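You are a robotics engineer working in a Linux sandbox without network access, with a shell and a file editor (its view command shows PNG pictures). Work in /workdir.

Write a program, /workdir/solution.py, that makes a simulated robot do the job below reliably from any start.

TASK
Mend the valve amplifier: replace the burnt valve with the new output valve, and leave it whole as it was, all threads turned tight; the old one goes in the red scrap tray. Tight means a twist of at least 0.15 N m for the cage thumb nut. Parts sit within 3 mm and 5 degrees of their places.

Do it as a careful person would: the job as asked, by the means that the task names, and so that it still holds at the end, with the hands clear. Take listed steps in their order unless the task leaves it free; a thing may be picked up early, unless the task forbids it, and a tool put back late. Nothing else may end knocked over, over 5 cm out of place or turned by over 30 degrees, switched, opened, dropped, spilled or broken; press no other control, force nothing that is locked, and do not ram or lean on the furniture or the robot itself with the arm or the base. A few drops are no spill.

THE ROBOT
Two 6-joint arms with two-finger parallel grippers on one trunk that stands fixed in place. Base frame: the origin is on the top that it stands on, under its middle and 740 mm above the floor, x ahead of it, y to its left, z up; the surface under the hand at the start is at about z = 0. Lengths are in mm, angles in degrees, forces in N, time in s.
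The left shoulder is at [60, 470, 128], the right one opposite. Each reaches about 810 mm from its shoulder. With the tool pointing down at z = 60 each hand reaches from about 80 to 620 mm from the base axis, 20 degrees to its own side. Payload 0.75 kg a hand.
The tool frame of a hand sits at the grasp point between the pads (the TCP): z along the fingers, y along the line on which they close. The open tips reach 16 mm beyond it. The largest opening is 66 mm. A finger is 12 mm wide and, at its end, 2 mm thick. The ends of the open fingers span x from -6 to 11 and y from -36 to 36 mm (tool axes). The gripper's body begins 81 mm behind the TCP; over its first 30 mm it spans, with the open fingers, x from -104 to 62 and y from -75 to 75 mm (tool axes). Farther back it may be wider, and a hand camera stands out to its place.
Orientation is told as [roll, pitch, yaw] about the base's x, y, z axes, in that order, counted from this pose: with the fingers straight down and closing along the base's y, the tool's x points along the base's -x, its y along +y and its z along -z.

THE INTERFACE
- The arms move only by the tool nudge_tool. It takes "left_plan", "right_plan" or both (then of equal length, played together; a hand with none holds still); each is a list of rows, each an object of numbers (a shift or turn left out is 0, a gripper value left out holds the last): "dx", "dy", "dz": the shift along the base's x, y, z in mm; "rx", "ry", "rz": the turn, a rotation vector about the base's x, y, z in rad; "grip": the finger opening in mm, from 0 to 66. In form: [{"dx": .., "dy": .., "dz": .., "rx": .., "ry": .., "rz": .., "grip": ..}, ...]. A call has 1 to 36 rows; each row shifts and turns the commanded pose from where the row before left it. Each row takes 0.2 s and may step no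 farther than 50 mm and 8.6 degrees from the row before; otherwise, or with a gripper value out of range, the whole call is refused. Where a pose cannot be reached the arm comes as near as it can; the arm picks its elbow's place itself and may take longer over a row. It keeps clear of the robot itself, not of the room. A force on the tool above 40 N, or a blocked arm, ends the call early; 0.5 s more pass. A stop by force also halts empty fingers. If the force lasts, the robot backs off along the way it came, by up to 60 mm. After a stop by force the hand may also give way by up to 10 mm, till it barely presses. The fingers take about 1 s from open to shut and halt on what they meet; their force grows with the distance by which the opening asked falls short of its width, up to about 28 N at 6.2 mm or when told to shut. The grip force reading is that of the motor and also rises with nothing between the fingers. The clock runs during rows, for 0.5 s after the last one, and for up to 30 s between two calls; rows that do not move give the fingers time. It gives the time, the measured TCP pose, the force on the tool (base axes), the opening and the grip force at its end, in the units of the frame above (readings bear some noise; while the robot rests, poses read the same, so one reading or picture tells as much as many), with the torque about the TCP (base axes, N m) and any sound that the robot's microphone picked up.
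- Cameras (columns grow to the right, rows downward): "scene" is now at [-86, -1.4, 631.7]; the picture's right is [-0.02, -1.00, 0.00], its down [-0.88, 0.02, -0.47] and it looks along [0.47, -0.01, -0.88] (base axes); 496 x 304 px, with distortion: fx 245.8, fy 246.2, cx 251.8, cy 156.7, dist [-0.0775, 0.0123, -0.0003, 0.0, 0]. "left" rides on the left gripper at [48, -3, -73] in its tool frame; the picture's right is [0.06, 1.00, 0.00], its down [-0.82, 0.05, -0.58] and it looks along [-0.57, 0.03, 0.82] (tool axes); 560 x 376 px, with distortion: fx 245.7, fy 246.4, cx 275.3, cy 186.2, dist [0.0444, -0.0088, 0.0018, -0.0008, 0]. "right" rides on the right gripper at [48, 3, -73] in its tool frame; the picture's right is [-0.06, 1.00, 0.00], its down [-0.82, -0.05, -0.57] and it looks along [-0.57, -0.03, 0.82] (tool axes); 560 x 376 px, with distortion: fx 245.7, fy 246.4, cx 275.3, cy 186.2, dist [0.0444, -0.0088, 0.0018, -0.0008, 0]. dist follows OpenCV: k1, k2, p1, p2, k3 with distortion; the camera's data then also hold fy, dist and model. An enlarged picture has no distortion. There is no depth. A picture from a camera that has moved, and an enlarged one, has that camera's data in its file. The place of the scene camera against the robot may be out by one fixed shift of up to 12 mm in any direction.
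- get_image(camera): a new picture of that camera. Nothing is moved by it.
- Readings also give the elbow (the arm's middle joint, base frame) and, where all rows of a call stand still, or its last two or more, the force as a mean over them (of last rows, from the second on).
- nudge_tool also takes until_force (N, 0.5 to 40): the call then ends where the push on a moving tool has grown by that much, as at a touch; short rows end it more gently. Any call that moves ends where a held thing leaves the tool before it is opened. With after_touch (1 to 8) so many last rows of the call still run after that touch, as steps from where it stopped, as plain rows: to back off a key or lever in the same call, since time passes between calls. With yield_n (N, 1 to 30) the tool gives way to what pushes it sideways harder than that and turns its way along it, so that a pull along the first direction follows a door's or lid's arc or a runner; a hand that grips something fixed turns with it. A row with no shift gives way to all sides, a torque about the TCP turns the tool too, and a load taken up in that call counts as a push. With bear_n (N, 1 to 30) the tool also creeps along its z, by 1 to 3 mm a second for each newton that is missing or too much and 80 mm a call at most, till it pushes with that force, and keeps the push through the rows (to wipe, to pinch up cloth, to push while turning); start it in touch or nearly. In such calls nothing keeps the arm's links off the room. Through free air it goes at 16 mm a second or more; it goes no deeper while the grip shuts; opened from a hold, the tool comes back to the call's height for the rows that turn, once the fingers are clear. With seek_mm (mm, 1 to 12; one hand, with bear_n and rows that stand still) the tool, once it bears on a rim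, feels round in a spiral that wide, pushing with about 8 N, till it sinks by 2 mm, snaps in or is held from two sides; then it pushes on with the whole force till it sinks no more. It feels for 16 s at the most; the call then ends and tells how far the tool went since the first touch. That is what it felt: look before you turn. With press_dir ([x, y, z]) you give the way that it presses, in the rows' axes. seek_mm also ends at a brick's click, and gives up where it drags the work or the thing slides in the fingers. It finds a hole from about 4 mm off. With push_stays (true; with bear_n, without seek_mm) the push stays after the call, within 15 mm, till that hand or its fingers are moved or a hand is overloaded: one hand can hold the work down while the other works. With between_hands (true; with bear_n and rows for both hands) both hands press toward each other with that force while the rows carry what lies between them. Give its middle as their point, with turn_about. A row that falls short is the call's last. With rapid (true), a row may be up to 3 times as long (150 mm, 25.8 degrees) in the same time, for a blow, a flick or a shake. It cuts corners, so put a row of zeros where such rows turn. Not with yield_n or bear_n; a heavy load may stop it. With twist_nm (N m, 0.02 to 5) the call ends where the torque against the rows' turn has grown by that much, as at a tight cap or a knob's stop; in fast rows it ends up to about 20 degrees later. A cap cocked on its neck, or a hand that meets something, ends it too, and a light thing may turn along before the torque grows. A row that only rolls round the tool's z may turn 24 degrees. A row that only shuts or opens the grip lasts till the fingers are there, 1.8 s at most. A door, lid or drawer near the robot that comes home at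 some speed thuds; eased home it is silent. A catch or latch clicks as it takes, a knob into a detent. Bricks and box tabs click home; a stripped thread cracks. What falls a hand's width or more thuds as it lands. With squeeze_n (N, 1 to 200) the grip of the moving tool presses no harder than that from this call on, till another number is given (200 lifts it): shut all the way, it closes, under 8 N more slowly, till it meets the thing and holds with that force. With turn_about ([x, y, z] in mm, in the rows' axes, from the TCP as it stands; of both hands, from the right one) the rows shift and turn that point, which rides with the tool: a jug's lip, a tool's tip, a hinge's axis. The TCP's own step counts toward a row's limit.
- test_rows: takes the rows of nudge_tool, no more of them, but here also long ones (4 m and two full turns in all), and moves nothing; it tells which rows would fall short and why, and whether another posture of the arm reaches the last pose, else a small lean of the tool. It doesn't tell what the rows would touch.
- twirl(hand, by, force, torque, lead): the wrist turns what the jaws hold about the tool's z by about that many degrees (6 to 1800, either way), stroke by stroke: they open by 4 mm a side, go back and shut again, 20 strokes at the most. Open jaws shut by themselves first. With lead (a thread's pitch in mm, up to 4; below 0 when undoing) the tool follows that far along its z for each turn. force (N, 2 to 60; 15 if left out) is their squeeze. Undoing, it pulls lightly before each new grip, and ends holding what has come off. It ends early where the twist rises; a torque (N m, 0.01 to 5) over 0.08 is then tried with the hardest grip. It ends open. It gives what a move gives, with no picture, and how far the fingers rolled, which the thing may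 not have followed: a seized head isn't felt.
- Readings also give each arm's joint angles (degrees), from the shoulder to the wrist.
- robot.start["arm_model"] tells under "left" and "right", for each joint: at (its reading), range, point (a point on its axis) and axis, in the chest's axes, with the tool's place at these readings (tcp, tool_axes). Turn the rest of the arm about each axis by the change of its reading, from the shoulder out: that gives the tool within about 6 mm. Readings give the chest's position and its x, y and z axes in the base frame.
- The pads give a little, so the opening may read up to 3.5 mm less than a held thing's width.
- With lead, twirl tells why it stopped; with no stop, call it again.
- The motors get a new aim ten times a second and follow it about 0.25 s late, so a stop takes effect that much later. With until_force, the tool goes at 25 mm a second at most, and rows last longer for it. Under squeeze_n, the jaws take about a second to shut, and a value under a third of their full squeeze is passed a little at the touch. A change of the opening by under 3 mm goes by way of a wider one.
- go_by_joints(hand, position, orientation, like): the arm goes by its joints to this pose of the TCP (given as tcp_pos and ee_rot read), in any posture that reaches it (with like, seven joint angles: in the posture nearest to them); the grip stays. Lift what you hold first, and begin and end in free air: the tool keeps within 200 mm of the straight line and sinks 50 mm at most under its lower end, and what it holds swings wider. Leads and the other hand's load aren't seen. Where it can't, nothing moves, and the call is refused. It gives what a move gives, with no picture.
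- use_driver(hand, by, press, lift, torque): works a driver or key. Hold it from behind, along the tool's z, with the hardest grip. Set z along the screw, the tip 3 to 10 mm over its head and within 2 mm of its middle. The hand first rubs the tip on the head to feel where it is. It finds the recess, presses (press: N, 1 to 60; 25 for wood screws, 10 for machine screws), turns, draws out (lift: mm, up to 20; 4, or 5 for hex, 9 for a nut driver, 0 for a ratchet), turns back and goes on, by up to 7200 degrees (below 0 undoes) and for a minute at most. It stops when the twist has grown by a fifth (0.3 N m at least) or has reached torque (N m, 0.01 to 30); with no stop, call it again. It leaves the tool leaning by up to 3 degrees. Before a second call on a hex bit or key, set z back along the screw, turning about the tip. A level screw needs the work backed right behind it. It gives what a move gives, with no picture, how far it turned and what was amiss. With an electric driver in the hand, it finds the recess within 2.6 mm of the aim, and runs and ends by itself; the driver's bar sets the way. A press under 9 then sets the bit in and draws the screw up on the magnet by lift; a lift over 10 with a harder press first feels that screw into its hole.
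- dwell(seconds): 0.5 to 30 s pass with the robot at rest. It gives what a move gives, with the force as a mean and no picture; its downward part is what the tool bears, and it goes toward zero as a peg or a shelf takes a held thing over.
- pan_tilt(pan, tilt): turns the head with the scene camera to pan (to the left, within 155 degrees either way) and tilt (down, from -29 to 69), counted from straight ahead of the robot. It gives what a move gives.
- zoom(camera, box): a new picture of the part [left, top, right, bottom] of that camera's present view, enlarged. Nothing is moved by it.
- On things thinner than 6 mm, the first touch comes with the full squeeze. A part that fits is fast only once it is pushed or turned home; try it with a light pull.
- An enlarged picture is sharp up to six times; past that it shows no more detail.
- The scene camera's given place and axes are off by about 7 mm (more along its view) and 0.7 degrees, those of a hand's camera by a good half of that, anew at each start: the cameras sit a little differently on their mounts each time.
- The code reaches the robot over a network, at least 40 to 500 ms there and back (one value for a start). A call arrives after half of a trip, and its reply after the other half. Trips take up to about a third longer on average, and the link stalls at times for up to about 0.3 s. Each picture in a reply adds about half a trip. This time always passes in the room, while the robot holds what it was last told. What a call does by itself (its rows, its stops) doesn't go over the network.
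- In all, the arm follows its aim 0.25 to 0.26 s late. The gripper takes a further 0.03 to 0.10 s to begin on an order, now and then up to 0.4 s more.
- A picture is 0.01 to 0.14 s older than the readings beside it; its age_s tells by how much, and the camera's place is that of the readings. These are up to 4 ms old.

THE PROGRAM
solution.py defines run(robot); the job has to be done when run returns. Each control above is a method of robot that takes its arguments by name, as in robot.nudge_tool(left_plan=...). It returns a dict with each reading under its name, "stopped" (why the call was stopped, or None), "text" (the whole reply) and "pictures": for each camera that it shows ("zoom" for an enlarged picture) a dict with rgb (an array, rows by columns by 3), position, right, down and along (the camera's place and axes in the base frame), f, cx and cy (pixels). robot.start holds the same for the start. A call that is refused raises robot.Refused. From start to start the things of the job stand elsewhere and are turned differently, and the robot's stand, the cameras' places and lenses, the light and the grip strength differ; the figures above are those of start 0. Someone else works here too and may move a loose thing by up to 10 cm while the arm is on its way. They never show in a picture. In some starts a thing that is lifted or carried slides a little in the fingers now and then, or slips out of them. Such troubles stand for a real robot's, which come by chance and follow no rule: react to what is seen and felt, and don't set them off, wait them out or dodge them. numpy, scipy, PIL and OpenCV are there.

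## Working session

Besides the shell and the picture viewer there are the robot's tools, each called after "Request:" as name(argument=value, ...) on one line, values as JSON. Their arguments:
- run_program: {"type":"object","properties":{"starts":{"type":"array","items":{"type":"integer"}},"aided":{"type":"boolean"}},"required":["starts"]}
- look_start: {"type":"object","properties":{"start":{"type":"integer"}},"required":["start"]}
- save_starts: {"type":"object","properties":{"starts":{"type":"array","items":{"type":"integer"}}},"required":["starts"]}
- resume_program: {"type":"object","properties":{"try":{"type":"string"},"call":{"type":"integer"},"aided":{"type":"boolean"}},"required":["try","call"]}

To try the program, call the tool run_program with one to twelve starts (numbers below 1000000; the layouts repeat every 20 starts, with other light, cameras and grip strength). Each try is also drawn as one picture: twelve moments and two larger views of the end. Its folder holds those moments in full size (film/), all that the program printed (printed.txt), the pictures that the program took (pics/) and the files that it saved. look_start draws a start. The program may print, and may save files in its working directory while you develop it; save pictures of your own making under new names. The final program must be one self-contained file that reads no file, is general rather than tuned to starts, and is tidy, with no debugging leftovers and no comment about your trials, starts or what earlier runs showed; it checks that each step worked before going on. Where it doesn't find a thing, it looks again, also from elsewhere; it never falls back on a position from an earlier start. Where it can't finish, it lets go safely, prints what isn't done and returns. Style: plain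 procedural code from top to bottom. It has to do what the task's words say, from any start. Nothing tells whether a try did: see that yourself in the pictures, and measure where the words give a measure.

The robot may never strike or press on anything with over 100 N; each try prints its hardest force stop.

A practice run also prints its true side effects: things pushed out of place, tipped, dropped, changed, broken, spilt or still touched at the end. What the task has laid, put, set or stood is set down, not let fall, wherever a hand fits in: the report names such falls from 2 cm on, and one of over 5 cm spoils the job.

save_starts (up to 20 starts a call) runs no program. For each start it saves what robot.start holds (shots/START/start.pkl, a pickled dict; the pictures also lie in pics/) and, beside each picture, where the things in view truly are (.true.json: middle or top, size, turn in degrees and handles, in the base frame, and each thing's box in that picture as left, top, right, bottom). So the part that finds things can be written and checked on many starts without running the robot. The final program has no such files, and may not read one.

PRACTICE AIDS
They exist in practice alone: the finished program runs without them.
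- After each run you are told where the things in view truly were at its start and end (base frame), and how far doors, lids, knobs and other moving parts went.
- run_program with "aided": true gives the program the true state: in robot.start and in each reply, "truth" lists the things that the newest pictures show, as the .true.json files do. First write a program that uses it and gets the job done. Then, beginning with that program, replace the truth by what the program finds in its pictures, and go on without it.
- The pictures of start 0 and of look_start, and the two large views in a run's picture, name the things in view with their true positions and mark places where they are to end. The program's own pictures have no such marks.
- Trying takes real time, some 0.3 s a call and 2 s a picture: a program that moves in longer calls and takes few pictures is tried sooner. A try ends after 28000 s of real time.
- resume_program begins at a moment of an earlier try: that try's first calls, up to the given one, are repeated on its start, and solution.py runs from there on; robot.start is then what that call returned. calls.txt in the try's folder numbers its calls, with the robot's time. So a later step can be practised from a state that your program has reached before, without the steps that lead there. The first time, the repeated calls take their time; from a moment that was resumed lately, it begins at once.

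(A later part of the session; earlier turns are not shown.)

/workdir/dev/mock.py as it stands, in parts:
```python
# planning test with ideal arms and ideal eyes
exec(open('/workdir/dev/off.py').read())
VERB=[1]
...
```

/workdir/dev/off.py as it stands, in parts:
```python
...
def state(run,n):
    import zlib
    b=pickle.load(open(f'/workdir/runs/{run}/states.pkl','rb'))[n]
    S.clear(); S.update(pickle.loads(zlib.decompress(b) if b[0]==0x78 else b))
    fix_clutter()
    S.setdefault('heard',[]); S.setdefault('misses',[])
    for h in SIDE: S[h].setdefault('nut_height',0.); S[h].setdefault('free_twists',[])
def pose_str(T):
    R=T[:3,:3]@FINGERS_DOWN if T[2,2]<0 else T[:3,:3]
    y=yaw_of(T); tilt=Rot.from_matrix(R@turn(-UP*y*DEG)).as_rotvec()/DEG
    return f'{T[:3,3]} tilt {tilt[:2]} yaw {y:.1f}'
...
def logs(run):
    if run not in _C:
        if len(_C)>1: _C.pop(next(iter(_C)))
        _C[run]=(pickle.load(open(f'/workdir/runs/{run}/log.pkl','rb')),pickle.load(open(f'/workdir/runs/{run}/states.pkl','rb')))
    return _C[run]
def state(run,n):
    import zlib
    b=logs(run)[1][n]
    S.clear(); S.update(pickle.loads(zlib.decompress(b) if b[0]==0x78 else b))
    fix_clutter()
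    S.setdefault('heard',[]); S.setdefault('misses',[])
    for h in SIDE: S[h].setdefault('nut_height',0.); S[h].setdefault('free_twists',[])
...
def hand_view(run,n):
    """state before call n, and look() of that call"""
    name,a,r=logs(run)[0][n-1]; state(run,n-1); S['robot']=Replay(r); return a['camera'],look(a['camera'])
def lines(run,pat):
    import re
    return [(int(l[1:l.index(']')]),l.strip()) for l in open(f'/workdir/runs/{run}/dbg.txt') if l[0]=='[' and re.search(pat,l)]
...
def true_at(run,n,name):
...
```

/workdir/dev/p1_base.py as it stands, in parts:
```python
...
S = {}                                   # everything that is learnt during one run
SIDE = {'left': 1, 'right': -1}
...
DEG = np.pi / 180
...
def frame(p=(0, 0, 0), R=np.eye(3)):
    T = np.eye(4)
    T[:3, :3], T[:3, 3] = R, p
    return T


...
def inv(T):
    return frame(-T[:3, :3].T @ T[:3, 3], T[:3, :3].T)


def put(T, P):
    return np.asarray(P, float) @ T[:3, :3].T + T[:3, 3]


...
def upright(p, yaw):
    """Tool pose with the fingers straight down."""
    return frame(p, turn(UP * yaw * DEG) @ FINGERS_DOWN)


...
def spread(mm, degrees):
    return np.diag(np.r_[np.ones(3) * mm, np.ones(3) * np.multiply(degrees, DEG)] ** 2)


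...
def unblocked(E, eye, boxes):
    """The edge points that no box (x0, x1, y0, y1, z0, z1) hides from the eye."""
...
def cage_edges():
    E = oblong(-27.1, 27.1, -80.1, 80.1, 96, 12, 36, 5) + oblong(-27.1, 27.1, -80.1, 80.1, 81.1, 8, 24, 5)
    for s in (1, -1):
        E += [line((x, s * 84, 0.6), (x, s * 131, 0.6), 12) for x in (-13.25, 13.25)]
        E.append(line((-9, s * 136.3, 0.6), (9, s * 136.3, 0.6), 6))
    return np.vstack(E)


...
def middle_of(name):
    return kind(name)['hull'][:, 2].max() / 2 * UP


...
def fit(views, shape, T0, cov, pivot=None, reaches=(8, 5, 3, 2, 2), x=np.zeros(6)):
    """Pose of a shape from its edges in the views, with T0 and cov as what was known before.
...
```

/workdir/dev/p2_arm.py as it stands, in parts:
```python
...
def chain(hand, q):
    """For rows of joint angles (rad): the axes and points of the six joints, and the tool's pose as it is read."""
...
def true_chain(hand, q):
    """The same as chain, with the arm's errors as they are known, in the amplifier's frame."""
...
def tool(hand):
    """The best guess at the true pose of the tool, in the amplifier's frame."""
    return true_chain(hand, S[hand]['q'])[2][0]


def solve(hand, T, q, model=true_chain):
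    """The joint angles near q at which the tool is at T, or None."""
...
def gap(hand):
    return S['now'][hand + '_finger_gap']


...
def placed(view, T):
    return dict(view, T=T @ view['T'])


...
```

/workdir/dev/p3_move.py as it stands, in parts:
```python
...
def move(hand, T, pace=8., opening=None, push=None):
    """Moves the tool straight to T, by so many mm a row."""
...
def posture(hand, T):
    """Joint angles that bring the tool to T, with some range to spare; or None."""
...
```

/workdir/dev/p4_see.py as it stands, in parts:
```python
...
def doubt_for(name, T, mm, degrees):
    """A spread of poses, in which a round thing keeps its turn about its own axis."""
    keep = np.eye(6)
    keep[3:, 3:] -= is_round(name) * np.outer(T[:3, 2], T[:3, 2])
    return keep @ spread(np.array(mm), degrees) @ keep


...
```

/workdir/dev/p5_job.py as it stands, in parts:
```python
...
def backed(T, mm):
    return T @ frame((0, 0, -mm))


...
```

```bash
cd /workdir; cp -r dev dev_bak6; grep -n -E "TROUBLE|STEP" runs/028_start101/dbg.txt | head -20; grep -n -B12 -A3 -m1 "TROUBLE" runs/028_start101/dbg.txt | cut -c1-260; echo; grep -n -B6 -A6 -m1 "TROUBLE" runs/028_start106/dbg.txt | cut -c1-260; echo;  grep -n -B6 -A12 -m1 "TROUBLE" runs/028_start112/dbg.txt | cut -c1-260
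```

```text
1:[1] STEP finding the parts 1.10
11:[17] STEP undoing the thumb nuts 22.30
78:[85] TROUBLE undoing the thumb nuts the right hand cannot reach
79:[90] TROUBLE undoing the thumb nuts the right hand cannot reach
80:[94] TROUBLE undoing the thumb nuts the right hand cannot reach
81:[98] TROUBLE undoing the thumb nuts the right hand cannot reach
82:[102] TROUBLE undoing the thumb nuts the right hand cannot reach
83:[106] TROUBLE undoing the thumb nuts the right hand cannot reach
84:[110] TROUBLE undoing the thumb nuts the right hand cannot reach
85:[114] TROUBLE letting go the right hand cannot reach
86:[118] TROUBLE letting go the right hand cannot reach
87:[122] TROUBLE letting go the right hand cannot reach
66-[69] strokes 5.7 right t 231.40 [   0.44 -121.68   87.14] tilt [-0.29  0.05] yaw 112.0 F [-0.8, -1.3, 0.2] T [0.05, -0.19, -0.12] gap 22.40 gf 33.50 q6 -46.20
67-[70] pulled right t 232.90 [   0.34 -121.68   87.24] tilt [-0.29  0.05] yaw 112.0 F [-2.9, -3.9, -21.0] T [0.27, -0.15, -0.01] gap 22.40 gf 33.10 q6 -46.20
68-[72] strokes 5.9 right t 239.80 [   0.25 -121.08   86.74] tilt [-0.1   0.12] yaw 111.8 F [1.2, 3.6, 0.4] T [-0.18, 0.04, -0.05] gap 22.40 gf 32.90 q6 -46.10
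69-[73] pulled right t 241.40 [   1.52 -118.89   95.48] tilt [ 0.32 -0.15] yaw 111.9 F [-0.1, -0.7, -4.7] T [0.14, -0.05, 0.02] gap 22.40 gf 33.20 q6 -46.20
70-[74] travel right 7 [[-10.0, -222.0, 101.0], [-24.0, -190.0, 43.0]] ends [ 9.64 19.1 ] 14
71-[77] bearing right score 0.70 n 22 x [ 0.56  0.67 -0.05] [ 0.02 -0.   -0.15]
72-[77] hold right nut score 0.42 n 41 x [-0.85  0.04 -0.01] [-0.01  0.   -0.  ]
73-[78] settled right 1 1.03 [-0.5  -0.88  0.19 -0.06 -0.01 -0.04]
74-[79] bearing right score 0.53 n 19 x [ 0.24  0.89 -0.1 ] [-0.01  0.01 -0.07]
75-[79] hold right nut score 0.39 n 41 x [-0.83 -0.01 -0.  ] [-0.02  0.01 -0.  ]
76-[79] settled right 0 0.97 [-0.4  -0.84  0.39 -0.13 -0.1  -0.07]
77-[82] touched right -8 [-0.09  0.23  0.82 -0.15  0.1  -0.13] [-0.7, -2.0, 18.6]
78:[85] TROUBLE undoing the thumb nuts the right hand cannot reach
79-[90] TROUBLE undoing the thumb nuts the right hand cannot reach
80-[94] TROUBLE undoing the thumb nuts the right hand cannot reach
81-[98] TROUBLE undoing the thumb nuts the right hand cannot reach

187-[211]    >> nudge_tool heard: snap | STOPPED None
188-[211] press right t 472.80 [  1.66   0.32 130.08] tilt [-0.51  0.85] yaw -0.1 F [4.7, 11.4, 10.9] T [-0.13, 0.04, -0.01] gap 27.40 gf 32.50 q6 68.60
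189-[212] press right t 473.90 [  1.47   0.22 130.09] tilt [-0.41  0.75] yaw -0.1 F [-1.7, -5.4, 6.4] T [0.1, 0.2, 0.08] gap 27.40 gf 33.00 q6 68.70
190-[213] press right t 475.10 [  1.56   0.43 129.99] tilt [-0.71  0.75] yaw -0.1 F [-3.0, -10.7, 13.5] T [0.33, 0.11, 0.09] gap 27.60 gf 33.00 q6 68.70
191-[214] hold new valve score 0.59 n 190 x [ 0.21  0.03 -0.21] [-0.14 -0.23 -0.  ]
192-[214] above 1.62 ['heard: snap'] [([0.0, 54.0, 100.0], -90.0, 0), ([0.0, 0.0, 100.0], -90.0, 0)]
193:[216] TROUBLE fitting the new valve the right hand cannot reach
194-[220] TROUBLE drawing back the right hand cannot reach
195-[221] travel right 0 [[12.0, -378.0, 260.0]] ends [ 14.68 181.2 ] 14
196-[225] amp score 0.85 n 440 x [-0.38 -1.07  0.53] [0.11 0.47 0.07]
197-[225] amp moved by [ 0.34 -0.11 -0.  ] -0.05
198-[227] tray at [  92.24 -275.03    0.  ] score 0.79 n 160 x [-0.75 -0.83 -0.3 ] [ 0.19 -0.04  0.18]
199-[228] left nut at [-25.01 211.69   0.  ] score 0.63 n 86 x [0.32 0.1  0.07] [-0.03  0.03 -0.  ]

190-[206]    >> nudge_tool heard: snap | STOPPED None
191-[206] press right t 462.80 [  2.22   0.75 130.11] tilt [-0.92 -0.35] yaw 13.7 F [-3.8, -9.1, 0.1] T [0.26, 0.0, 0.02] gap 27.30 gf 28.40 q6 55.60
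192-[207] press right t 464.00 [  2.29   0.95 130.02] tilt [-1.23 -0.32] yaw 13.8 F [-4.9, -9.3, 11.9] T [0.47, 0.03, -0.11] gap 27.30 gf 28.10 q6 55.60
193-[208] press right t 465.20 [  2.29   0.95 130.02] tilt [-1.23 -0.32] yaw 13.7 F [-2.5, -4.4, 15.3] T [0.4, 0.14, 0.07] gap 27.40 gf 28.20 q6 55.60
194-[209] hold new valve score 0.56 n 183 x [-0.01  0.02 -0.06] [-0.11  0.11 -0.  ]
195-[209] above 0.63 ['heard: snap'] [([0.0, 54.0, 100.0], -90.0, 0), ([0.0, 0.0, 100.0], -90.0, 0)]
196:[211] TROUBLE fitting the new valve the right hand cannot reach
197-[216]    >> nudge_tool heard: pop | STOPPED None
198-[216] travel right 19 [[-65.0, -189.0, 260.0], [14.0, -386.0, 260.0]] ends [  8.35 197.42] 14
199-[220] amp score 0.84 n 440 x [-0.41 -0.74  0.38] [-0.03  0.23 -0.16]
200-[220] amp moved by [ 0.36  0.07 -0.  ] 0.01
201-[222] tray at [  91.91 -275.23    0.  ] score 0.74 n 160 x [-0.54 -0.89 -0.07] [ 0.14 -0.16  0.04]
202-[223] left nut at [-27.64 213.47   0.  ] score 0.61 n 86 x [ 0.16 -0.04  0.06] [-0.03  0.02 -0.  ]
203-[224] right nut at [ -87.71 -189.23    0.  ] score 0.58 n 80 x [ 0.06 -0.23 -0.  ] [0.02 0.02 0.  ]
204-[225] cage at [ 56.5  332.07   0.  ] score 0.69 n 278 x [2.03 1.96 0.21] [ 0.05  0.06 -0.13]
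205-[226] burnt valve at [  94.49 -279.6     4.  ] score 0.76 n 176 x [-0.83  0.85 -0.22] [ 0.03 -0.09  2.61]
206-[226] survey {'tray': '[  92.22 -275.28   -0.07] tilt [ 0.14 -0.16] yaw 0.0', 'left nut': '[-27.38 213.54   0.06] tilt [-0.03  0.02] yaw 0.0', 'right nut': '[ -87.54 -189.34   -0.  ] tilt [0.02 0.02] yaw -0.0', 'cage': '[ 56.81 332.4    0.21] tilt [0.05 0.
207-[226] STEP putting the cage back 483.40
208-[228] tray at [  92.17 -275.32    0.  ] score 0.76 n 160 x [-0.68  2.17 -0.12] [ 0.09 -0.13  0.08]
```

```bash
cd /workdir; cat > /tmp/a.py <<'E'
exec(open('/workdir/dev/off.py').read())
import traceback
def follow(hand,Q,opening=None,push=None): print('follow',len(Q),Q[-1]/DEG)
for run,n,d in (('028_start101',85,25),('028_start106',216,41),('028_start112',211,41)):
    state(run,n); h='right'
    print(run,S[h]['q']/DEG,pose_str(tool(h)), put(S['amp'],tool(h)[:3,3]), 'err',S[h]['errors'][:6]/DEG)
    for x in logs(run)[0][n-4:n+1]: print(x[0],str(x[1])[:150])
    for mm in (5,10,15,20,25,30,35,41):
        q=solve(h,backed(tool(h),mm),S[h]['q']); print(mm,None if q is None else q/DEG)
    try: move(h,backed(tool(h),d),7)
    except Missed as e: print(e)
    T = inv(S['amp']) @ upright((270, 340 * SIDE[h], 260), -60 * SIDE[h]); print('standby',posture(h,T))
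E
python3 /tmp/a.py
```

```text
028_start101 [ 63.03  11.52 111.75  -0.16  57.11 154.37] [ -25.26 -191.34   46.79] tilt [ 0.06 -0.09] yaw -89.8 [ 228.88 -136.13   46.79] err [ 0.3   0.23 -0.46  0.17 -0.25 -1.47]
nudge_tool {'right_plan': [{'dx': 1.4980639, 'dy': -1.0813666, 'dz': 2.3780344, 'rx': 0.0007497, 'ry': -0.0013132, 'rz': -0.0028475}, {'dx': -0.002004, 'dy': 0.1
nudge_tool {'right_plan': [{'dx': 1.0821564, 'dy': 1.7182708, 'dz': 10.3254845, 'rx': 0.0105402, 'ry': -0.0057324, 'rz': 0.0021812}]}
nudge_tool {'right_plan': [{'dx': 0.0, 'dy': 0.0, 'dz': 0.0, 'rx': 0.0, 'ry': 0.0, 'rz': 0.0, 'grip': 36.0}]}
nudge_tool {'right_plan': [{'dx': 0.9170301, 'dy': 3.9656034, 'dz': 12.3042731, 'rx': 0.0168337, 'ry': -0.0080007, 'rz': 0.0024221}, {'dx': -0.097425, 'dy': -0.2
nudge_tool {'left_plan': [{'dx': 0.9702484, 'dy': 0.2151711, 'dz': -0.2606525, 'rx': -0.0005427, 'ry': -0.000477, 'rz': 0.0017197}]}
5 [ 63.03  11.01 111.37  -0.16  58.01 154.37]
10 [ 63.03  10.5  110.98  -0.16  58.9  154.37]
15 [ 63.04  10.02 110.57  -0.16  59.8  154.37]
20 [ 63.04   9.54 110.14  -0.16  60.7  154.37]
25 [ 63.04   9.08 109.7   -0.16  61.6  154.37]
30 [ 63.04   8.63 109.25  -0.16  62.5  154.37]
35 [ 63.04   8.2  108.78  -0.16  63.41 154.38]
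41 [ 63.04   7.7  108.19  -0.16  64.5  154.38]
follow 4 [ 63.04   9.08 109.7   -0.16  61.6  154.37]
standby None
028_start106 [68.68 46.8  35.03  2.24 99.49 68.67] [  1.53   0.03 130.13] tilt [-1.11  0.85] yaw -0.1 [258.94  37.66 130.13] err [ 0.17  0.4  -0.07 -1.59 -0.2   0.2 ]
nudge_tool {'right_plan': [{'dx': 0.6055599, 'dy': -0.2903491, 'dz': -12.6526844, 'rx': -0.0229621, 'ry': 0.00548, 'rz': -0.0003286}, {'dx': 0.0, 'dy': 0.0, 'dz'
get_image {'camera': 'right'}
nudge_tool {'right_plan': [{'dx': -4.1583304, 'dy': 4.1471931, 'dz': 27.2840306, 'rx': 0.0505958, 'ry': -0.0112892, 'rz': 0.0050983}]}
nudge_tool {'right_plan': [{'dx': 0.0, 'dy': 0.0, 'dz': 0.0, 'rx': 0.0, 'ry': 0.0, 'rz': 0.0, 'grip': 42.0}]}
nudge_tool {'left_plan': [{'dx': 0.6196195, 'dy': -0.0752902, 'dz': 0.4420757, 'rx': 0.0001769, 'ry': -0.0005292, 'rz': -0.0004258}]}
5 [ 68.68  47.21  33.29   2.24 100.82  68.68]
10 [ 68.67  47.72  31.37   2.24 102.24  68.69]
15 [ 68.67  48.36  29.18   2.25 103.79  68.7 ]
20 [ 68.66  49.17  26.65   2.25 105.51  68.72]
25 [ 68.66  50.25  23.57   2.26 107.49  68.74]
30 [ 68.65  51.96  19.25   2.27 110.11  68.76]
35 None
41 None
the right hand cannot reach
standby [ 0.58 -0.36  1.83  0.03  1.67 -0.47]
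028_start112 [68.69 46.38 36.53  2.11 98.53 55.62] [  2.27  -0.29 129.83] tilt [-1.59 -0.52] yaw 13.7 [255.75  45.54 129.83] err [ 0.76  0.04 -0.31 -3.4  -0.08 -0.22]
nudge_tool {'right_plan': [{'dx': 2.0462294, 'dy': -2.5379446, 'dz': -3.9070728, 'rx': -0.0106617, 'ry': 0.0024124, 'rz': -0.004796}, {'dx': 0.0, 'dy': 0.0, 'dz'
get_image {'camera': 'right'}
nudge_tool {'right_plan': [{'dx': -3.5437311, 'dy': 4.1007734, 'dz': 22.0182631, 'rx': 0.0470751, 'ry': -0.0112614, 'rz': 0.0074756}]}
nudge_tool {'right_plan': [{'dx': 0.0, 'dy': 0.0, 'dz': 0.0, 'rx': 0.0, 'ry': 0.0, 'rz': 0.0, 'grip': 42.0}]}
nudge_tool {'left_plan': [{'dx': 0.6073003, 'dy': -0.6443435, 'dz': 0.8882798, 'rx': -0.001801, 'ry': -0.0038615, 'rz': -0.0036222}]}
5 [68.7  46.74 34.9   2.11 99.81 55.6 ]
10 [ 68.71  47.17  33.11   2.1  101.16  55.58]
15 [ 68.72  47.72  31.1    2.1  102.62  55.56]
20 [ 68.73  48.4   28.83   2.09 104.21  55.54]
25 [ 68.74  49.28  26.18   2.08 105.99  55.5 ]
30 [ 68.75  50.5   22.83   2.06 108.11  55.46]
35 [ 68.76  52.53  17.85   2.04 111.06  55.4 ]
41 None
the right hand cannot reach
standby [ 0.54 -0.37  1.85  0.06  1.67 -0.49]
```

```bash
cd /workdir; cat > /tmp/a.py <<'E'
exec(open('/workdir/dev/off.py').read())
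state('028_start101',85); hand='right'
arm=S[hand]['model']
T = inv(S['amp']) @ upright((270, 340 * SIDE[hand], 260), -60 * SIDE[hand])
out, was = put(S['amp'] @ T, (0, 0, -200)) - arm['point'][1], arm['tool'][:3, 3] - arm['point'][1]
print(np.linalg.norm(out),arm['at']/DEG,arm['point'])
q = arm['at'].copy()
q[0] += arm['axis'][0, 2] * (np.arctan2(out[1], out[0]) - np.arctan2(was[1], was[0]))
axes, _, now = (part[0] for part in true_chain(hand, q))
q[5] += np.arctan2(axes[5] @ np.cross(now[:3, 1], T[:3, 1]), now[:3, 1] @ T[:3, 1])
print(q/DEG); q=solve(hand,T,q); print(q if q is None else q/DEG, S[hand]['errors'])
for q3 in (0,8,16,22,28,35,45):
    q=arm['at'].copy(); q[2]=q3*DEG; a,p,T=chain(hand,q); print(q3,np.linalg.norm(p[0,4]-p[0,1]), np.linalg.norm(p[0,4]-T[0,:3,3]))
E
python3 /tmp/a.py
```

```text
413.87245619876666 [ 61.89  37.82  17.72   0.06 125.66  61.42] [[  60.   -470.     79.9 ]
 [  60.   -470.    127.9 ]
 [ 168.8  -266.2   328.4 ]
 [ 246.5  -120.8   441.6 ]
 [ 285.4   -48.1   498.1 ]
 [ 284.33  -49.99  393.38]]
[ 31.75  37.82  17.72   0.06 125.66 -26.24]
[  31.23   71.54  277.09   -0.76 -168.15  -27.47] [ 0.01  0.   -0.01  0.   -0.   -0.03  3.01  1.83  0.79 -0.   -0.    0.   -0.03 -0.03 -0.01  0.    0.   -0.    0.    0.01 -0.02 -0.   -0.   -0.  ]
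0 602.9279906737581 199.74245918181748
8 605.5914254174346 199.74245918181742
16 605.3047659718626 199.74245918181745
22 603.1540716965112 199.74245918181748
28 599.3503370196338 199.74245918181745
35 592.8375511130826 199.7424591818175
45 579.705439266268 199.74245918181748
```

```bash
cd /workdir; cat > /tmp/a.py <<'E'
exec(open('/workdir/dev/off.py').read())
run='028_start112'
L=logs(run)[0]
for n in range(209,219):
    nm,a,r=L[n-1]; state(run,n)
    print(n,nm,[k for k in a], [x.get('grip') for x in a.get('right_plan',[])][:1], pose_str(tool('right')), gap('right'), S['now']['right_force'], S['right']['q'][2]/DEG)
for n in (209,222,260,300):
    print(n,true_at(run,n,'output valve'))
E
python3 /tmp/a.py; grep -h -c pop runs/02[78]*/dbg.txt | tr '\n' ' '; grep pop runs/028*/dbg.txt | cut -c1-100
```

```text
209 get_image ['camera'] [] [  2.21   1.07 129.91] tilt [-1.17 -0.46] yaw 13.7 27.4 [-2.5, -4.4, 15.3] 36.53448686353852
210 nudge_tool ['right_plan'] [None] [  2.16   0.9  129.99] tilt [-1.21 -0.42] yaw 13.8 27.4 [-2.1, -6.4, 0.8] 36.517330112725624
211 nudge_tool ['right_plan'] [42.0] [  2.27  -0.29 129.83] tilt [-1.59 -0.52] yaw 13.7 42.3 [-1.4, -4.8, 0.7] 36.532326184255446
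212 nudge_tool ['left_plan'] [] [  2.17  -0.29 129.71] tilt [-1.62 -0.42] yaw 13.7 42.3 [-1.5, -5.4, 0.7] 36.43493566393738
213 nudge_tool ['left_plan', 'squeeze_n'] [] [  2.17  -0.29 129.51] tilt [-1.62 -0.42] yaw 13.7 42.3 [-1.6, -3.9, -0.3] 36.49314037561715
214 nudge_tool ['right_plan'] [None] [  1.87  -1.09 129.42] tilt [-1.83 -0.37] yaw 13.7 42.3 [-2.5, -6.4, -1.0] 36.59463539599338
215 nudge_tool ['right_plan', 'squeeze_n'] [49.3] [  1.78  -0.4  123.6 ] tilt [-1.86 -0.28] yaw 13.7 49.3 [5.8, 14.2, 2.8] 37.59174286280043
216 nudge_tool ['right_plan'] [None] [  1.06  -1.26 155.05] tilt [-2.18 -0.06] yaw 13.9 49.2 [-4.5, -14.7, -3.7] 25.229507181337905
217 nudge_tool ['right_plan'] [None] [  15.21 -385.13  261.64] tilt [-0.44  0.73] yaw 59.5 49.2 [3.9, 3.5, 4.5] 104.77792928982795
218 pan_tilt ['pan', 'tilt'] [] [  15.21 -385.24  261.54] tilt [-0.45  0.73] yaw 59.6 49.2 [3.3, 3.6, 4.0] 104.8035742483438
209 [([0.0, 54.0, 100.0], -90.0, 0), ([0.0, 0.0, 100.0], -90.0, 0)]
222 [([0.0, 54.0, 100.0], -90.0, 0), ([0.0, 0.0, 100.0], -90.0, 0)]
260 [([0.0, 54.0, 100.0], -90.0, 0), ([0.0, 0.0, 100.0], -90.0, 0)]
300 [([0.0, 54.0, 100.0], -90.0, 0), ([0.0, 0.0, 100.0], -90.0, 0)]
1 1 1 1 1 1 3 0 1 1 1 2 1 2 1 1 1 1 runs/028_start100/dbg.txt:[141]    >> nudge_tool heard: pop | STOPPED None
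runs/028_start100/dbg.txt:[143]    >> nudge_tool heard: pop | STOPPED None
runs/028_start100/dbg.txt:[238]    >> nudge_tool heard: pop | STOPPED None
runs/028_start104/dbg.txt:[132]    >> nudge_tool heard: pop | STOPPED None
runs/028_start105/dbg.txt:[127]    >> nudge_tool heard: pop | STOPPED None
runs/028_start106/dbg.txt:[137]    >> nudge_tool heard: pop | STOPPED None
runs/028_start110/dbg.txt:[118]    >> nudge_tool heard: pop | STOPPED None
runs/028_start110/dbg.txt:[207]    >> nudge_tool heard: pop | STOPPED None
runs/028_start111/dbg.txt:[137]    >> nudge_tool heard: pop | STOPPED None
runs/028_start112/dbg.txt:[126]    >> nudge_tool heard: pop | STOPPED None
runs/028_start112/dbg.txt:[216]    >> nudge_tool heard: pop | STOPPED None
runs/028_start114/dbg.txt:[123]    >> nudge_tool heard: pop | STOPPED None
runs/028_start116/dbg.txt:[115]    >> nudge_tool heard: pop | STOPPED None
runs/028_start117/dbg.txt:[127]    >> nudge_tool heard: pop | STOPPED None
runs/028_start119/dbg.txt:[127]    >> nudge_tool heard: pop | STOPPED None
```

```bash
cd /workdir; grep -E "snap|pop" runs/028_start1{00,10,12}/dbg.txt | cut -c1-100; sed -n '/^\[136\]/,/^\[146\]/p' runs/028_start100/dbg.txt | cut -c1-200; cat > /tmp/a.py <<'E'
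exec(open('/workdir/dev/off.py').read())
run='028_start112'
L=logs(run)[0]
print(set(x['name'] for _,_,r in L for x in r.get('truth',[])))
for n in (209,222,240,260,300):
    print(n,true_at(run,n,'rectifier valve'))
E
python3 /tmp/a.py; ls runs/028_start112
```

```text
runs/028_start100/dbg.txt:[141]    >> nudge_tool heard: pop | STOPPED None
runs/028_start100/dbg.txt:[142]    >> nudge_tool heard: snap | STOPPED None
runs/028_start100/dbg.txt:[143]    >> nudge_tool heard: pop | STOPPED None
runs/028_start100/dbg.txt:[210]    >> nudge_tool heard: snap | STOPPED None
runs/028_start100/dbg.txt:[213] above 0.85 ['heard: snap'] [([0.0, 54.0, 100.0], -90.0, 0), ([0.0, 0
runs/028_start100/dbg.txt:[238]    >> nudge_tool heard: pop | STOPPED None
runs/028_start110/dbg.txt:[118]    >> nudge_tool heard: pop | STOPPED None
runs/028_start110/dbg.txt:[177]    >> nudge_tool heard: snap | STOPPED None
runs/028_start110/dbg.txt:[180] above 1.17 ['heard: snap'] [([0.0, 54.0, 100.0], -90.0, 0), ([0.0, 0
runs/028_start110/dbg.txt:[207]    >> nudge_tool heard: pop | STOPPED None
runs/028_start112/dbg.txt:[126]    >> nudge_tool heard: pop | STOPPED None
runs/028_start112/dbg.txt:[206]    >> nudge_tool heard: snap | STOPPED None
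runs/028_start112/dbg.txt:[209] above 0.63 ['heard: snap'] [([0.0, 54.0, 100.0], -90.0, 0), ([0.0, 0
runs/028_start112/dbg.txt:[216]    >> nudge_tool heard: pop | STOPPED None
[136] bearing right score 0.86 n 172 x [-0.8   0.03  0.39] [-0.66  0.02  0.11]
[137] settled right 1 0.65 [-0.03  0.56  0.88 -0.23  0.11  0.31]
[138] bearing right score 0.84 n 158 x [0.27 0.11 0.27] [-0.05  0.04  0.01]
[139] settled right 1 0.58 [ 0.17  0.12  2.71  0.03  0.07 -0.02]
[140] settled right 0 0.94 [ 0.33 -0.72  2.55  0.04  0.16  0.02]
[141]    >> nudge_tool heard: pop | STOPPED None
[141] shut right t 367.00 [ -0.1   -1.46 128.21] tilt [10.16 -0.17] yaw -90.0 F [3.5, 6.6, 7.7] T [-0.2, 0.24, -0.01] gap 27.30 gf 33.00 q6 156.80
[142]    >> nudge_tool heard: snap | STOPPED None
[142] pull right t 368.60 [  0.18  -1.55 128.16] tilt [ 9.86 -0.08] yaw -90.1 F [-0.7, -5.1, -6.5] T [-0.06, 0.06, -0.01] gap 27.30 gf 32.60 q6 156.80
[143]    >> nudge_tool heard: pop | STOPPED None
[143] pull right t 370.20 [ -0.01  -0.68 135.27] tilt [10.56 -0.37] yaw -90.1 F [1.6, 1.0, -3.1] T [-0.35, 0.07, 0.08] gap 27.30 gf 33.20 q6 156.90
[145] hold burnt valve score 0.81 n 90 x [ 0.49 -0.04 -0.13] [ 0.21 -1.45  0.03]
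[146] travel right 92 [[-65.0, -60.0, 154.0], [22.0, -203.0, 154.0], [92.0, -273.0, 111.0]] ends [20.23 32.6 ] 14
{'leaflet', 'rectifier valve', 'red scrap tray', 'valve cage', 'cage thumb nut', 'burnt valve', 'output valve', 'scrap tray', 'amplifier chassis', 'valve holder'}
209 [([0.0, -54.0, 100.0], -90.0, 0)]
222 [([0.0, -54.0, 100.0], -90.0, 0)]
240 [([0.0, -54.0, 100.0], -90.0, 0)]
260 [([0.0, -52.0, 102.0], -90.0, 3)]
300 [([0.0, -54.0, 101.0], -89.0, 0)]
calls.txt
dbg.txt
f0008_amp0.jpg
f0010_tray0.jpg
f0011_new_valve0.jpg
f0014_bearing_left0.jpg
f0017_bearing_right0.jpg
f0019_bearing_left0.jpg
f0022_bearing_left0.jpg
f0026_bearing_right0.jpg
f0030_bearing_right0.jpg
f0057_bearing_left0.jpg
f0057_hold_left_nut0.jpg
f0074_bearing_right0.jpg
f0074_hold_right_nut0.jpg
f0083_tray0.jpg
f0084_new_valve0.jpg
f0085_left_nut0.jpg
f0086_right_nut0.jpg
f0088_bearing_left0.jpg
f0090_bearing_left0.jpg
f0096_hold_cage0.jpg
f0100_bearing_left0.jpg
f0100_hold_cage0.jpg
f0109_tray0.jpg
f0110_new_valve0.jpg
f0111_left_nut0.jpg
f0112_right_nut0.jpg
f0113_cage0.jpg
f0116_bearing_right0.jpg
f0118_bearing_right0.jpg
f0129_hold_burnt_valve0.jpg
f0132_bearing_right0.jpg
f0132_hold_burnt_valve0.jpg
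f0132_sight_tray0.jpg
f0146_tray0.jpg
f0147_new_valve0.jpg
f0148_left_nut0.jpg
f0149_right_nut0.jpg
f0150_cage0.jpg
f0151_burnt_valve0.jpg
f0153_tray0.jpg
f0154_new_valve0.jpg
f0155_left_nut0.jpg
f0156_right_nut0.jpg
f0157_cage0.jpg
f0158_burnt_valve0.jpg
f0162_bearing_right0.jpg
f0162_sight_new_valve0.jpg
f0165_bearing_right0.jpg
f0165_sight_new_valve0.jpg
f0168_bearing_right0.jpg
f0168_sight_new_valve0.jpg
f0171_bearing_right0.jpg
f0171_sight_new_valve0.jpg
f0174_bearing_right0.jpg
f0174_sight_new_valve0.jpg
f0177_bearing_right0.jpg
f0177_sight_new_valve0.jpg
f0179_bearing_right0.jpg
f0179_sight_new_valve0.jpg
f0184_hold_new_valve0.jpg
f0186_hold_new_valve0.jpg
f0189_bearing_right0.jpg
f0189_hold_new_valve0.jpg
f0196_bearing_right0.jpg
f0196_hold_new_valve0.jpg
f0209_hold_new_valve0.jpg
f0220_amp0.jpg
f0222_tray0.jpg
f0223_left_nut0.jpg
f0224_right_nut0.jpg
f0225_cage0.jpg
f0226_burnt_valve0.jpg
f0228_tray0.jpg
f0229_left_nut0.jpg
f0230_right_nut0.jpg
f0231_cage0.jpg
f0232_burnt_valve0.jpg
f0234_bearing_left0.jpg
f0234_sight_cage0.jpg
f0236_bearing_left0.jpg
f0236_sight_cage0.jpg
f0241_hold_cage0.jpg
f0243_bearing_left0.jpg
f0243_hold_cage0.jpg
f0245_bearing_left0.jpg
f0245_hold_cage0.jpg
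f0252_bearing_left0.jpg
f0252_hold_cage0.jpg
f0258_bearing_left0.jpg
f0258_hold_cage0.jpg
f0267_bearing_left0.jpg
f0267_hold_cage0.jpg
f0274_bearing_left0.jpg
f0274_hold_cage0.jpg
f0281_bearing_left0.jpg
f0281_hold_cage0.jpg
f0287_hold_cage0.jpg
f0293_tray0.jpg
f0294_left_nut0.jpg
f0295_right_nut0.jpg
f0296_burnt_valve0.jpg
f0298_bearing_left0.jpg
f0298_sight_left_nut0.jpg
f0300_bearing_left0.jpg
f0300_sight_left_nut0.jpg
f0305_hold_left_nut0.jpg
f0307_bearing_left0.jpg
f0307_hold_left_nut0.jpg
f0310_bearing_left0.jpg
f0310_hold_left_nut0.jpg
f0321_tray0.jpg
f0322_right_nut0.jpg
f0323_burnt_valve0.jpg
f0326_bearing_right0.jpg
f0326_sight_right_nut0.jpg
f0328_bearing_right0.jpg
f0328_sight_right_nut0.jpg
f0334_hold_right_nut0.jpg
f0337_bearing_right0.jpg
f0337_hold_right_nut0.jpg
f0344_bearing_right0.jpg
f0344_hold_right_nut0.jpg
f0354_bearing_left0.jpg
f0356_bearing_left0.jpg
f0360_bearing_right0.jpg
f0365_bearing_right0.jpg
f0396_tray0.jpg
f0397_burnt_valve0.jpg
f0400_amp0.jpg
film
film.png
log.pkl
map0011.jpg
map0086.jpg
map0113.jpg
map0151.jpg
map0158.jpg
map0226.jpg
map0232.jpg
map0296.jpg
map0323.jpg
map0397.jpg
pics
poses.pkl
printed.txt
solution.py
states.pkl
```

```bash
cd /workdir; cat > /tmp/a.py <<'E'
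exec(open('/workdir/dev/off.py').read())
def dbg_fit(*a): pass
import os
def ends_shape(eye):
    E=cage_edges(); E=E[np.abs(E[:,3])>.9]
    return unblocked(E, eye, [(-27, 27, -80, 80, 0, 96)])
ims=[]
for run in sorted(os.path.basename(d) for d in glob.glob('runs/028*')):
    for n,l in lines(run,'sight cage|hold cage')[:]:
        if n<150: continue
        h,v=hand_view(run,n)
        if 'sight' in l:
            state(run,n); v=placed(v,tool(h)); T=S['at']['cage']; doubt=doubt_for('cage',T,(8,8,3),(1,1,6)); piv=put(T,middle_of('cage'))
        else:
            state(run,n); T=S[h]['hold']; doubt=doubt_for('cage', T, (3, 0.5, 4), (1, 8, 1)); piv=np.array([0,0,5.])
        fs=[fit([v],cage_shape,T@frame((0,d,0)),doubt,piv,(3,2,2)) for d in (-11,0,11)]
        es=[fit([v],ends_shape,f['T'],spread(.01,.01),piv,(2,)) for f in fs]
        print(run[-3:],n,l.split()[1],' '.join(f"{f['score']:.2f}/{f['count']}" for f in fs),'|',' '.join(f"{f['score']:.2f}/{f['count']}" for f in es), put(T,(0,0,88.5)) if 'hold' in l else '')
        if 'hold' in l and n>[k for k,m in lines(run,'hold cage') if k>150][0]: break
E
python3 /tmp/a.py
```

```text
100 225 sight 0.77/148 0.71/136 0.74/122 | 0.96/12 0.11/12 0.58/12 
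100 227 sight 0.82/173 0.75/159 0.78/145 | 0.99/12 0.03/12 0.38/12 
100 232 hold 0.78/157 0.75/147 0.75/132 | 0.46/12 0.00/12 0.00/12 [ 0.47 -0.03  3.35]
100 234 hold 0.80/156 0.76/146 0.76/132 | 0.97/12 0.14/12 0.11/12 [ 0.6  -0.03  3.46]
104 211 sight 0.72/177 0.79/163 0.74/149 | 0.49/12 0.81/12 0.05/12 
104 213 sight 0.68/173 0.80/161 0.73/147 | 0.02/12 0.93/12 0.02/12 
104 220 hold 0.72/160 0.82/149 0.75/133 | 0.14/12 0.90/12 0.01/12 [-0.05 -0.01  4.14]
104 222 hold 0.74/160 0.87/149 0.80/133 | 0.00/12 0.96/12 0.07/12 [0.06 0.02 4.19]
105 214 sight 0.73/173 0.77/159 0.72/146 | 0.90/12 0.81/12 0.05/12 
105 216 sight 0.71/173 0.83/159 0.76/146 | 0.02/12 0.98/12 0.05/12 
105 221 hold 0.73/161 0.81/147 0.78/133 | 0.03/12 0.38/12 0.01/12 [-0.78 -0.09  4.26]
105 223 hold 0.70/161 0.83/147 0.76/133 | 0.02/12 0.97/12 0.12/12 [-0.69 -0.09  4.38]
106 239 sight 0.72/173 0.83/160 0.75/147 | 0.06/12 0.99/12 0.03/12 
106 241 sight 0.74/173 0.85/159 0.78/147 | 0.01/12 0.98/12 0.05/12 
106 249 hold 0.72/161 0.83/147 0.76/133 | 0.07/12 0.91/12 0.02/12 [-0.18  0.02  4.03]
106 251 hold 0.68/161 0.82/148 0.75/136 | 0.00/12 0.95/12 0.09/12 [-0.06 -0.   10.28]
110 192 sight 0.65/183 0.75/169 0.78/155 | 0.08/12 0.95/12 0.66/12 
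110 194 sight 0.65/174 0.69/161 0.82/147 | 0.01/12 0.01/12 0.98/12 
110 199 hold 0.67/159 0.72/149 0.84/133 | 0.10/12 0.22/12 0.90/12 [-0.06  0.02  4.37]
110 201 hold 0.65/160 0.71/149 0.84/133 | 0.00/12 0.00/12 0.97/12 [ 0.05 -0.    4.46]
111 221 sight 0.67/166 0.78/154 0.73/140 | 0.03/12 0.77/12 0.07/12 
111 223 sight 0.72/161 0.85/147 0.77/135 | 0.02/12 0.98/12 0.03/12 
111 229 hold 0.74/153 0.79/140 0.79/127 | 0.10/12 0.14/12 0.03/12 [-1.76 -0.02  6.13]
111 231 hold 0.70/152 0.84/139 0.78/126 | 0.02/12 0.96/12 0.08/12 [-1.69 -0.03  6.22]
112 234 sight 0.64/181 0.72/169 0.77/155 | 0.04/12 0.72/12 0.73/12 
112 236 sight 0.69/174 0.75/161 0.87/147 | 0.05/12 0.02/12 0.97/12 
112 241 hold 0.67/162 0.73/149 0.86/133 | 0.05/12 0.11/12 0.92/12 [-0.33  0.01  4.7 ]
112 243 hold 0.64/162 0.72/149 0.85/133 | 0.00/12 0.03/12 0.96/12 [-0.26 -0.03  4.76]
114 212 sight 0.73/181 0.84/168 0.77/155 | 0.00/12 0.96/12 0.05/12 
114 214 sight 0.71/173 0.82/159 0.75/146 | 0.01/12 0.99/12 0.04/12 
114 219 hold 0.73/159 0.83/147 0.75/132 | 0.22/12 0.92/12 0.02/12 [ 0.05 -0.02  3.78]
114 221 hold 0.72/159 0.86/147 0.78/132 | 0.00/12 0.97/12 0.09/12 [ 0.13 -0.02  3.83]
116 195 sight 0.71/173 0.80/161 0.76/147 | 0.02/12 0.98/12 0.03/12 
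116 197 sight 0.77/176 0.86/162 0.80/148 | 0.14/12 0.92/12 0.04/12 
116 202 hold 0.72/162 0.85/148 0.77/133 | 0.01/12 0.99/12 0.04/12 [-0.16  0.01  4.01]
116 205 hold 0.71/162 0.84/148 0.75/133 | 0.02/12 0.97/12 0.12/12 [-0.06  0.02  4.01]
117 213 sight 0.74/177 0.76/163 0.72/150 | 0.97/12 0.77/12 0.06/12 
117 215 sight 0.75/173 0.87/160 0.79/147 | 0.01/12 0.99/12 0.04/12 
117 222 hold 0.77/160 0.88/148 0.81/133 | 0.11/12 0.97/12 0.03/12 [ 0.59 -0.01  4.97]
117 224 hold 0.75/160 0.88/147 0.81/133 | 0.02/12 0.98/12 0.06/12 [ 0.7  -0.01  4.98]
119 232 sight 0.62/177 0.72/163 0.67/150 | 0.00/12 0.99/12 0.17/12 
119 234 sight 0.59/173 0.70/159 0.63/147 | 0.03/12 0.98/12 0.07/12 
119 240 hold 0.66/160 0.78/147 0.72/133 | 0.02/12 0.93/12 0.05/12 [ 0.06 -0.01  4.4 ]
119 243 hold 0.69/160 0.81/147 0.76/133 | 0.01/12 0.96/12 0.07/12 [ 0.18 -0.05  4.34]
```

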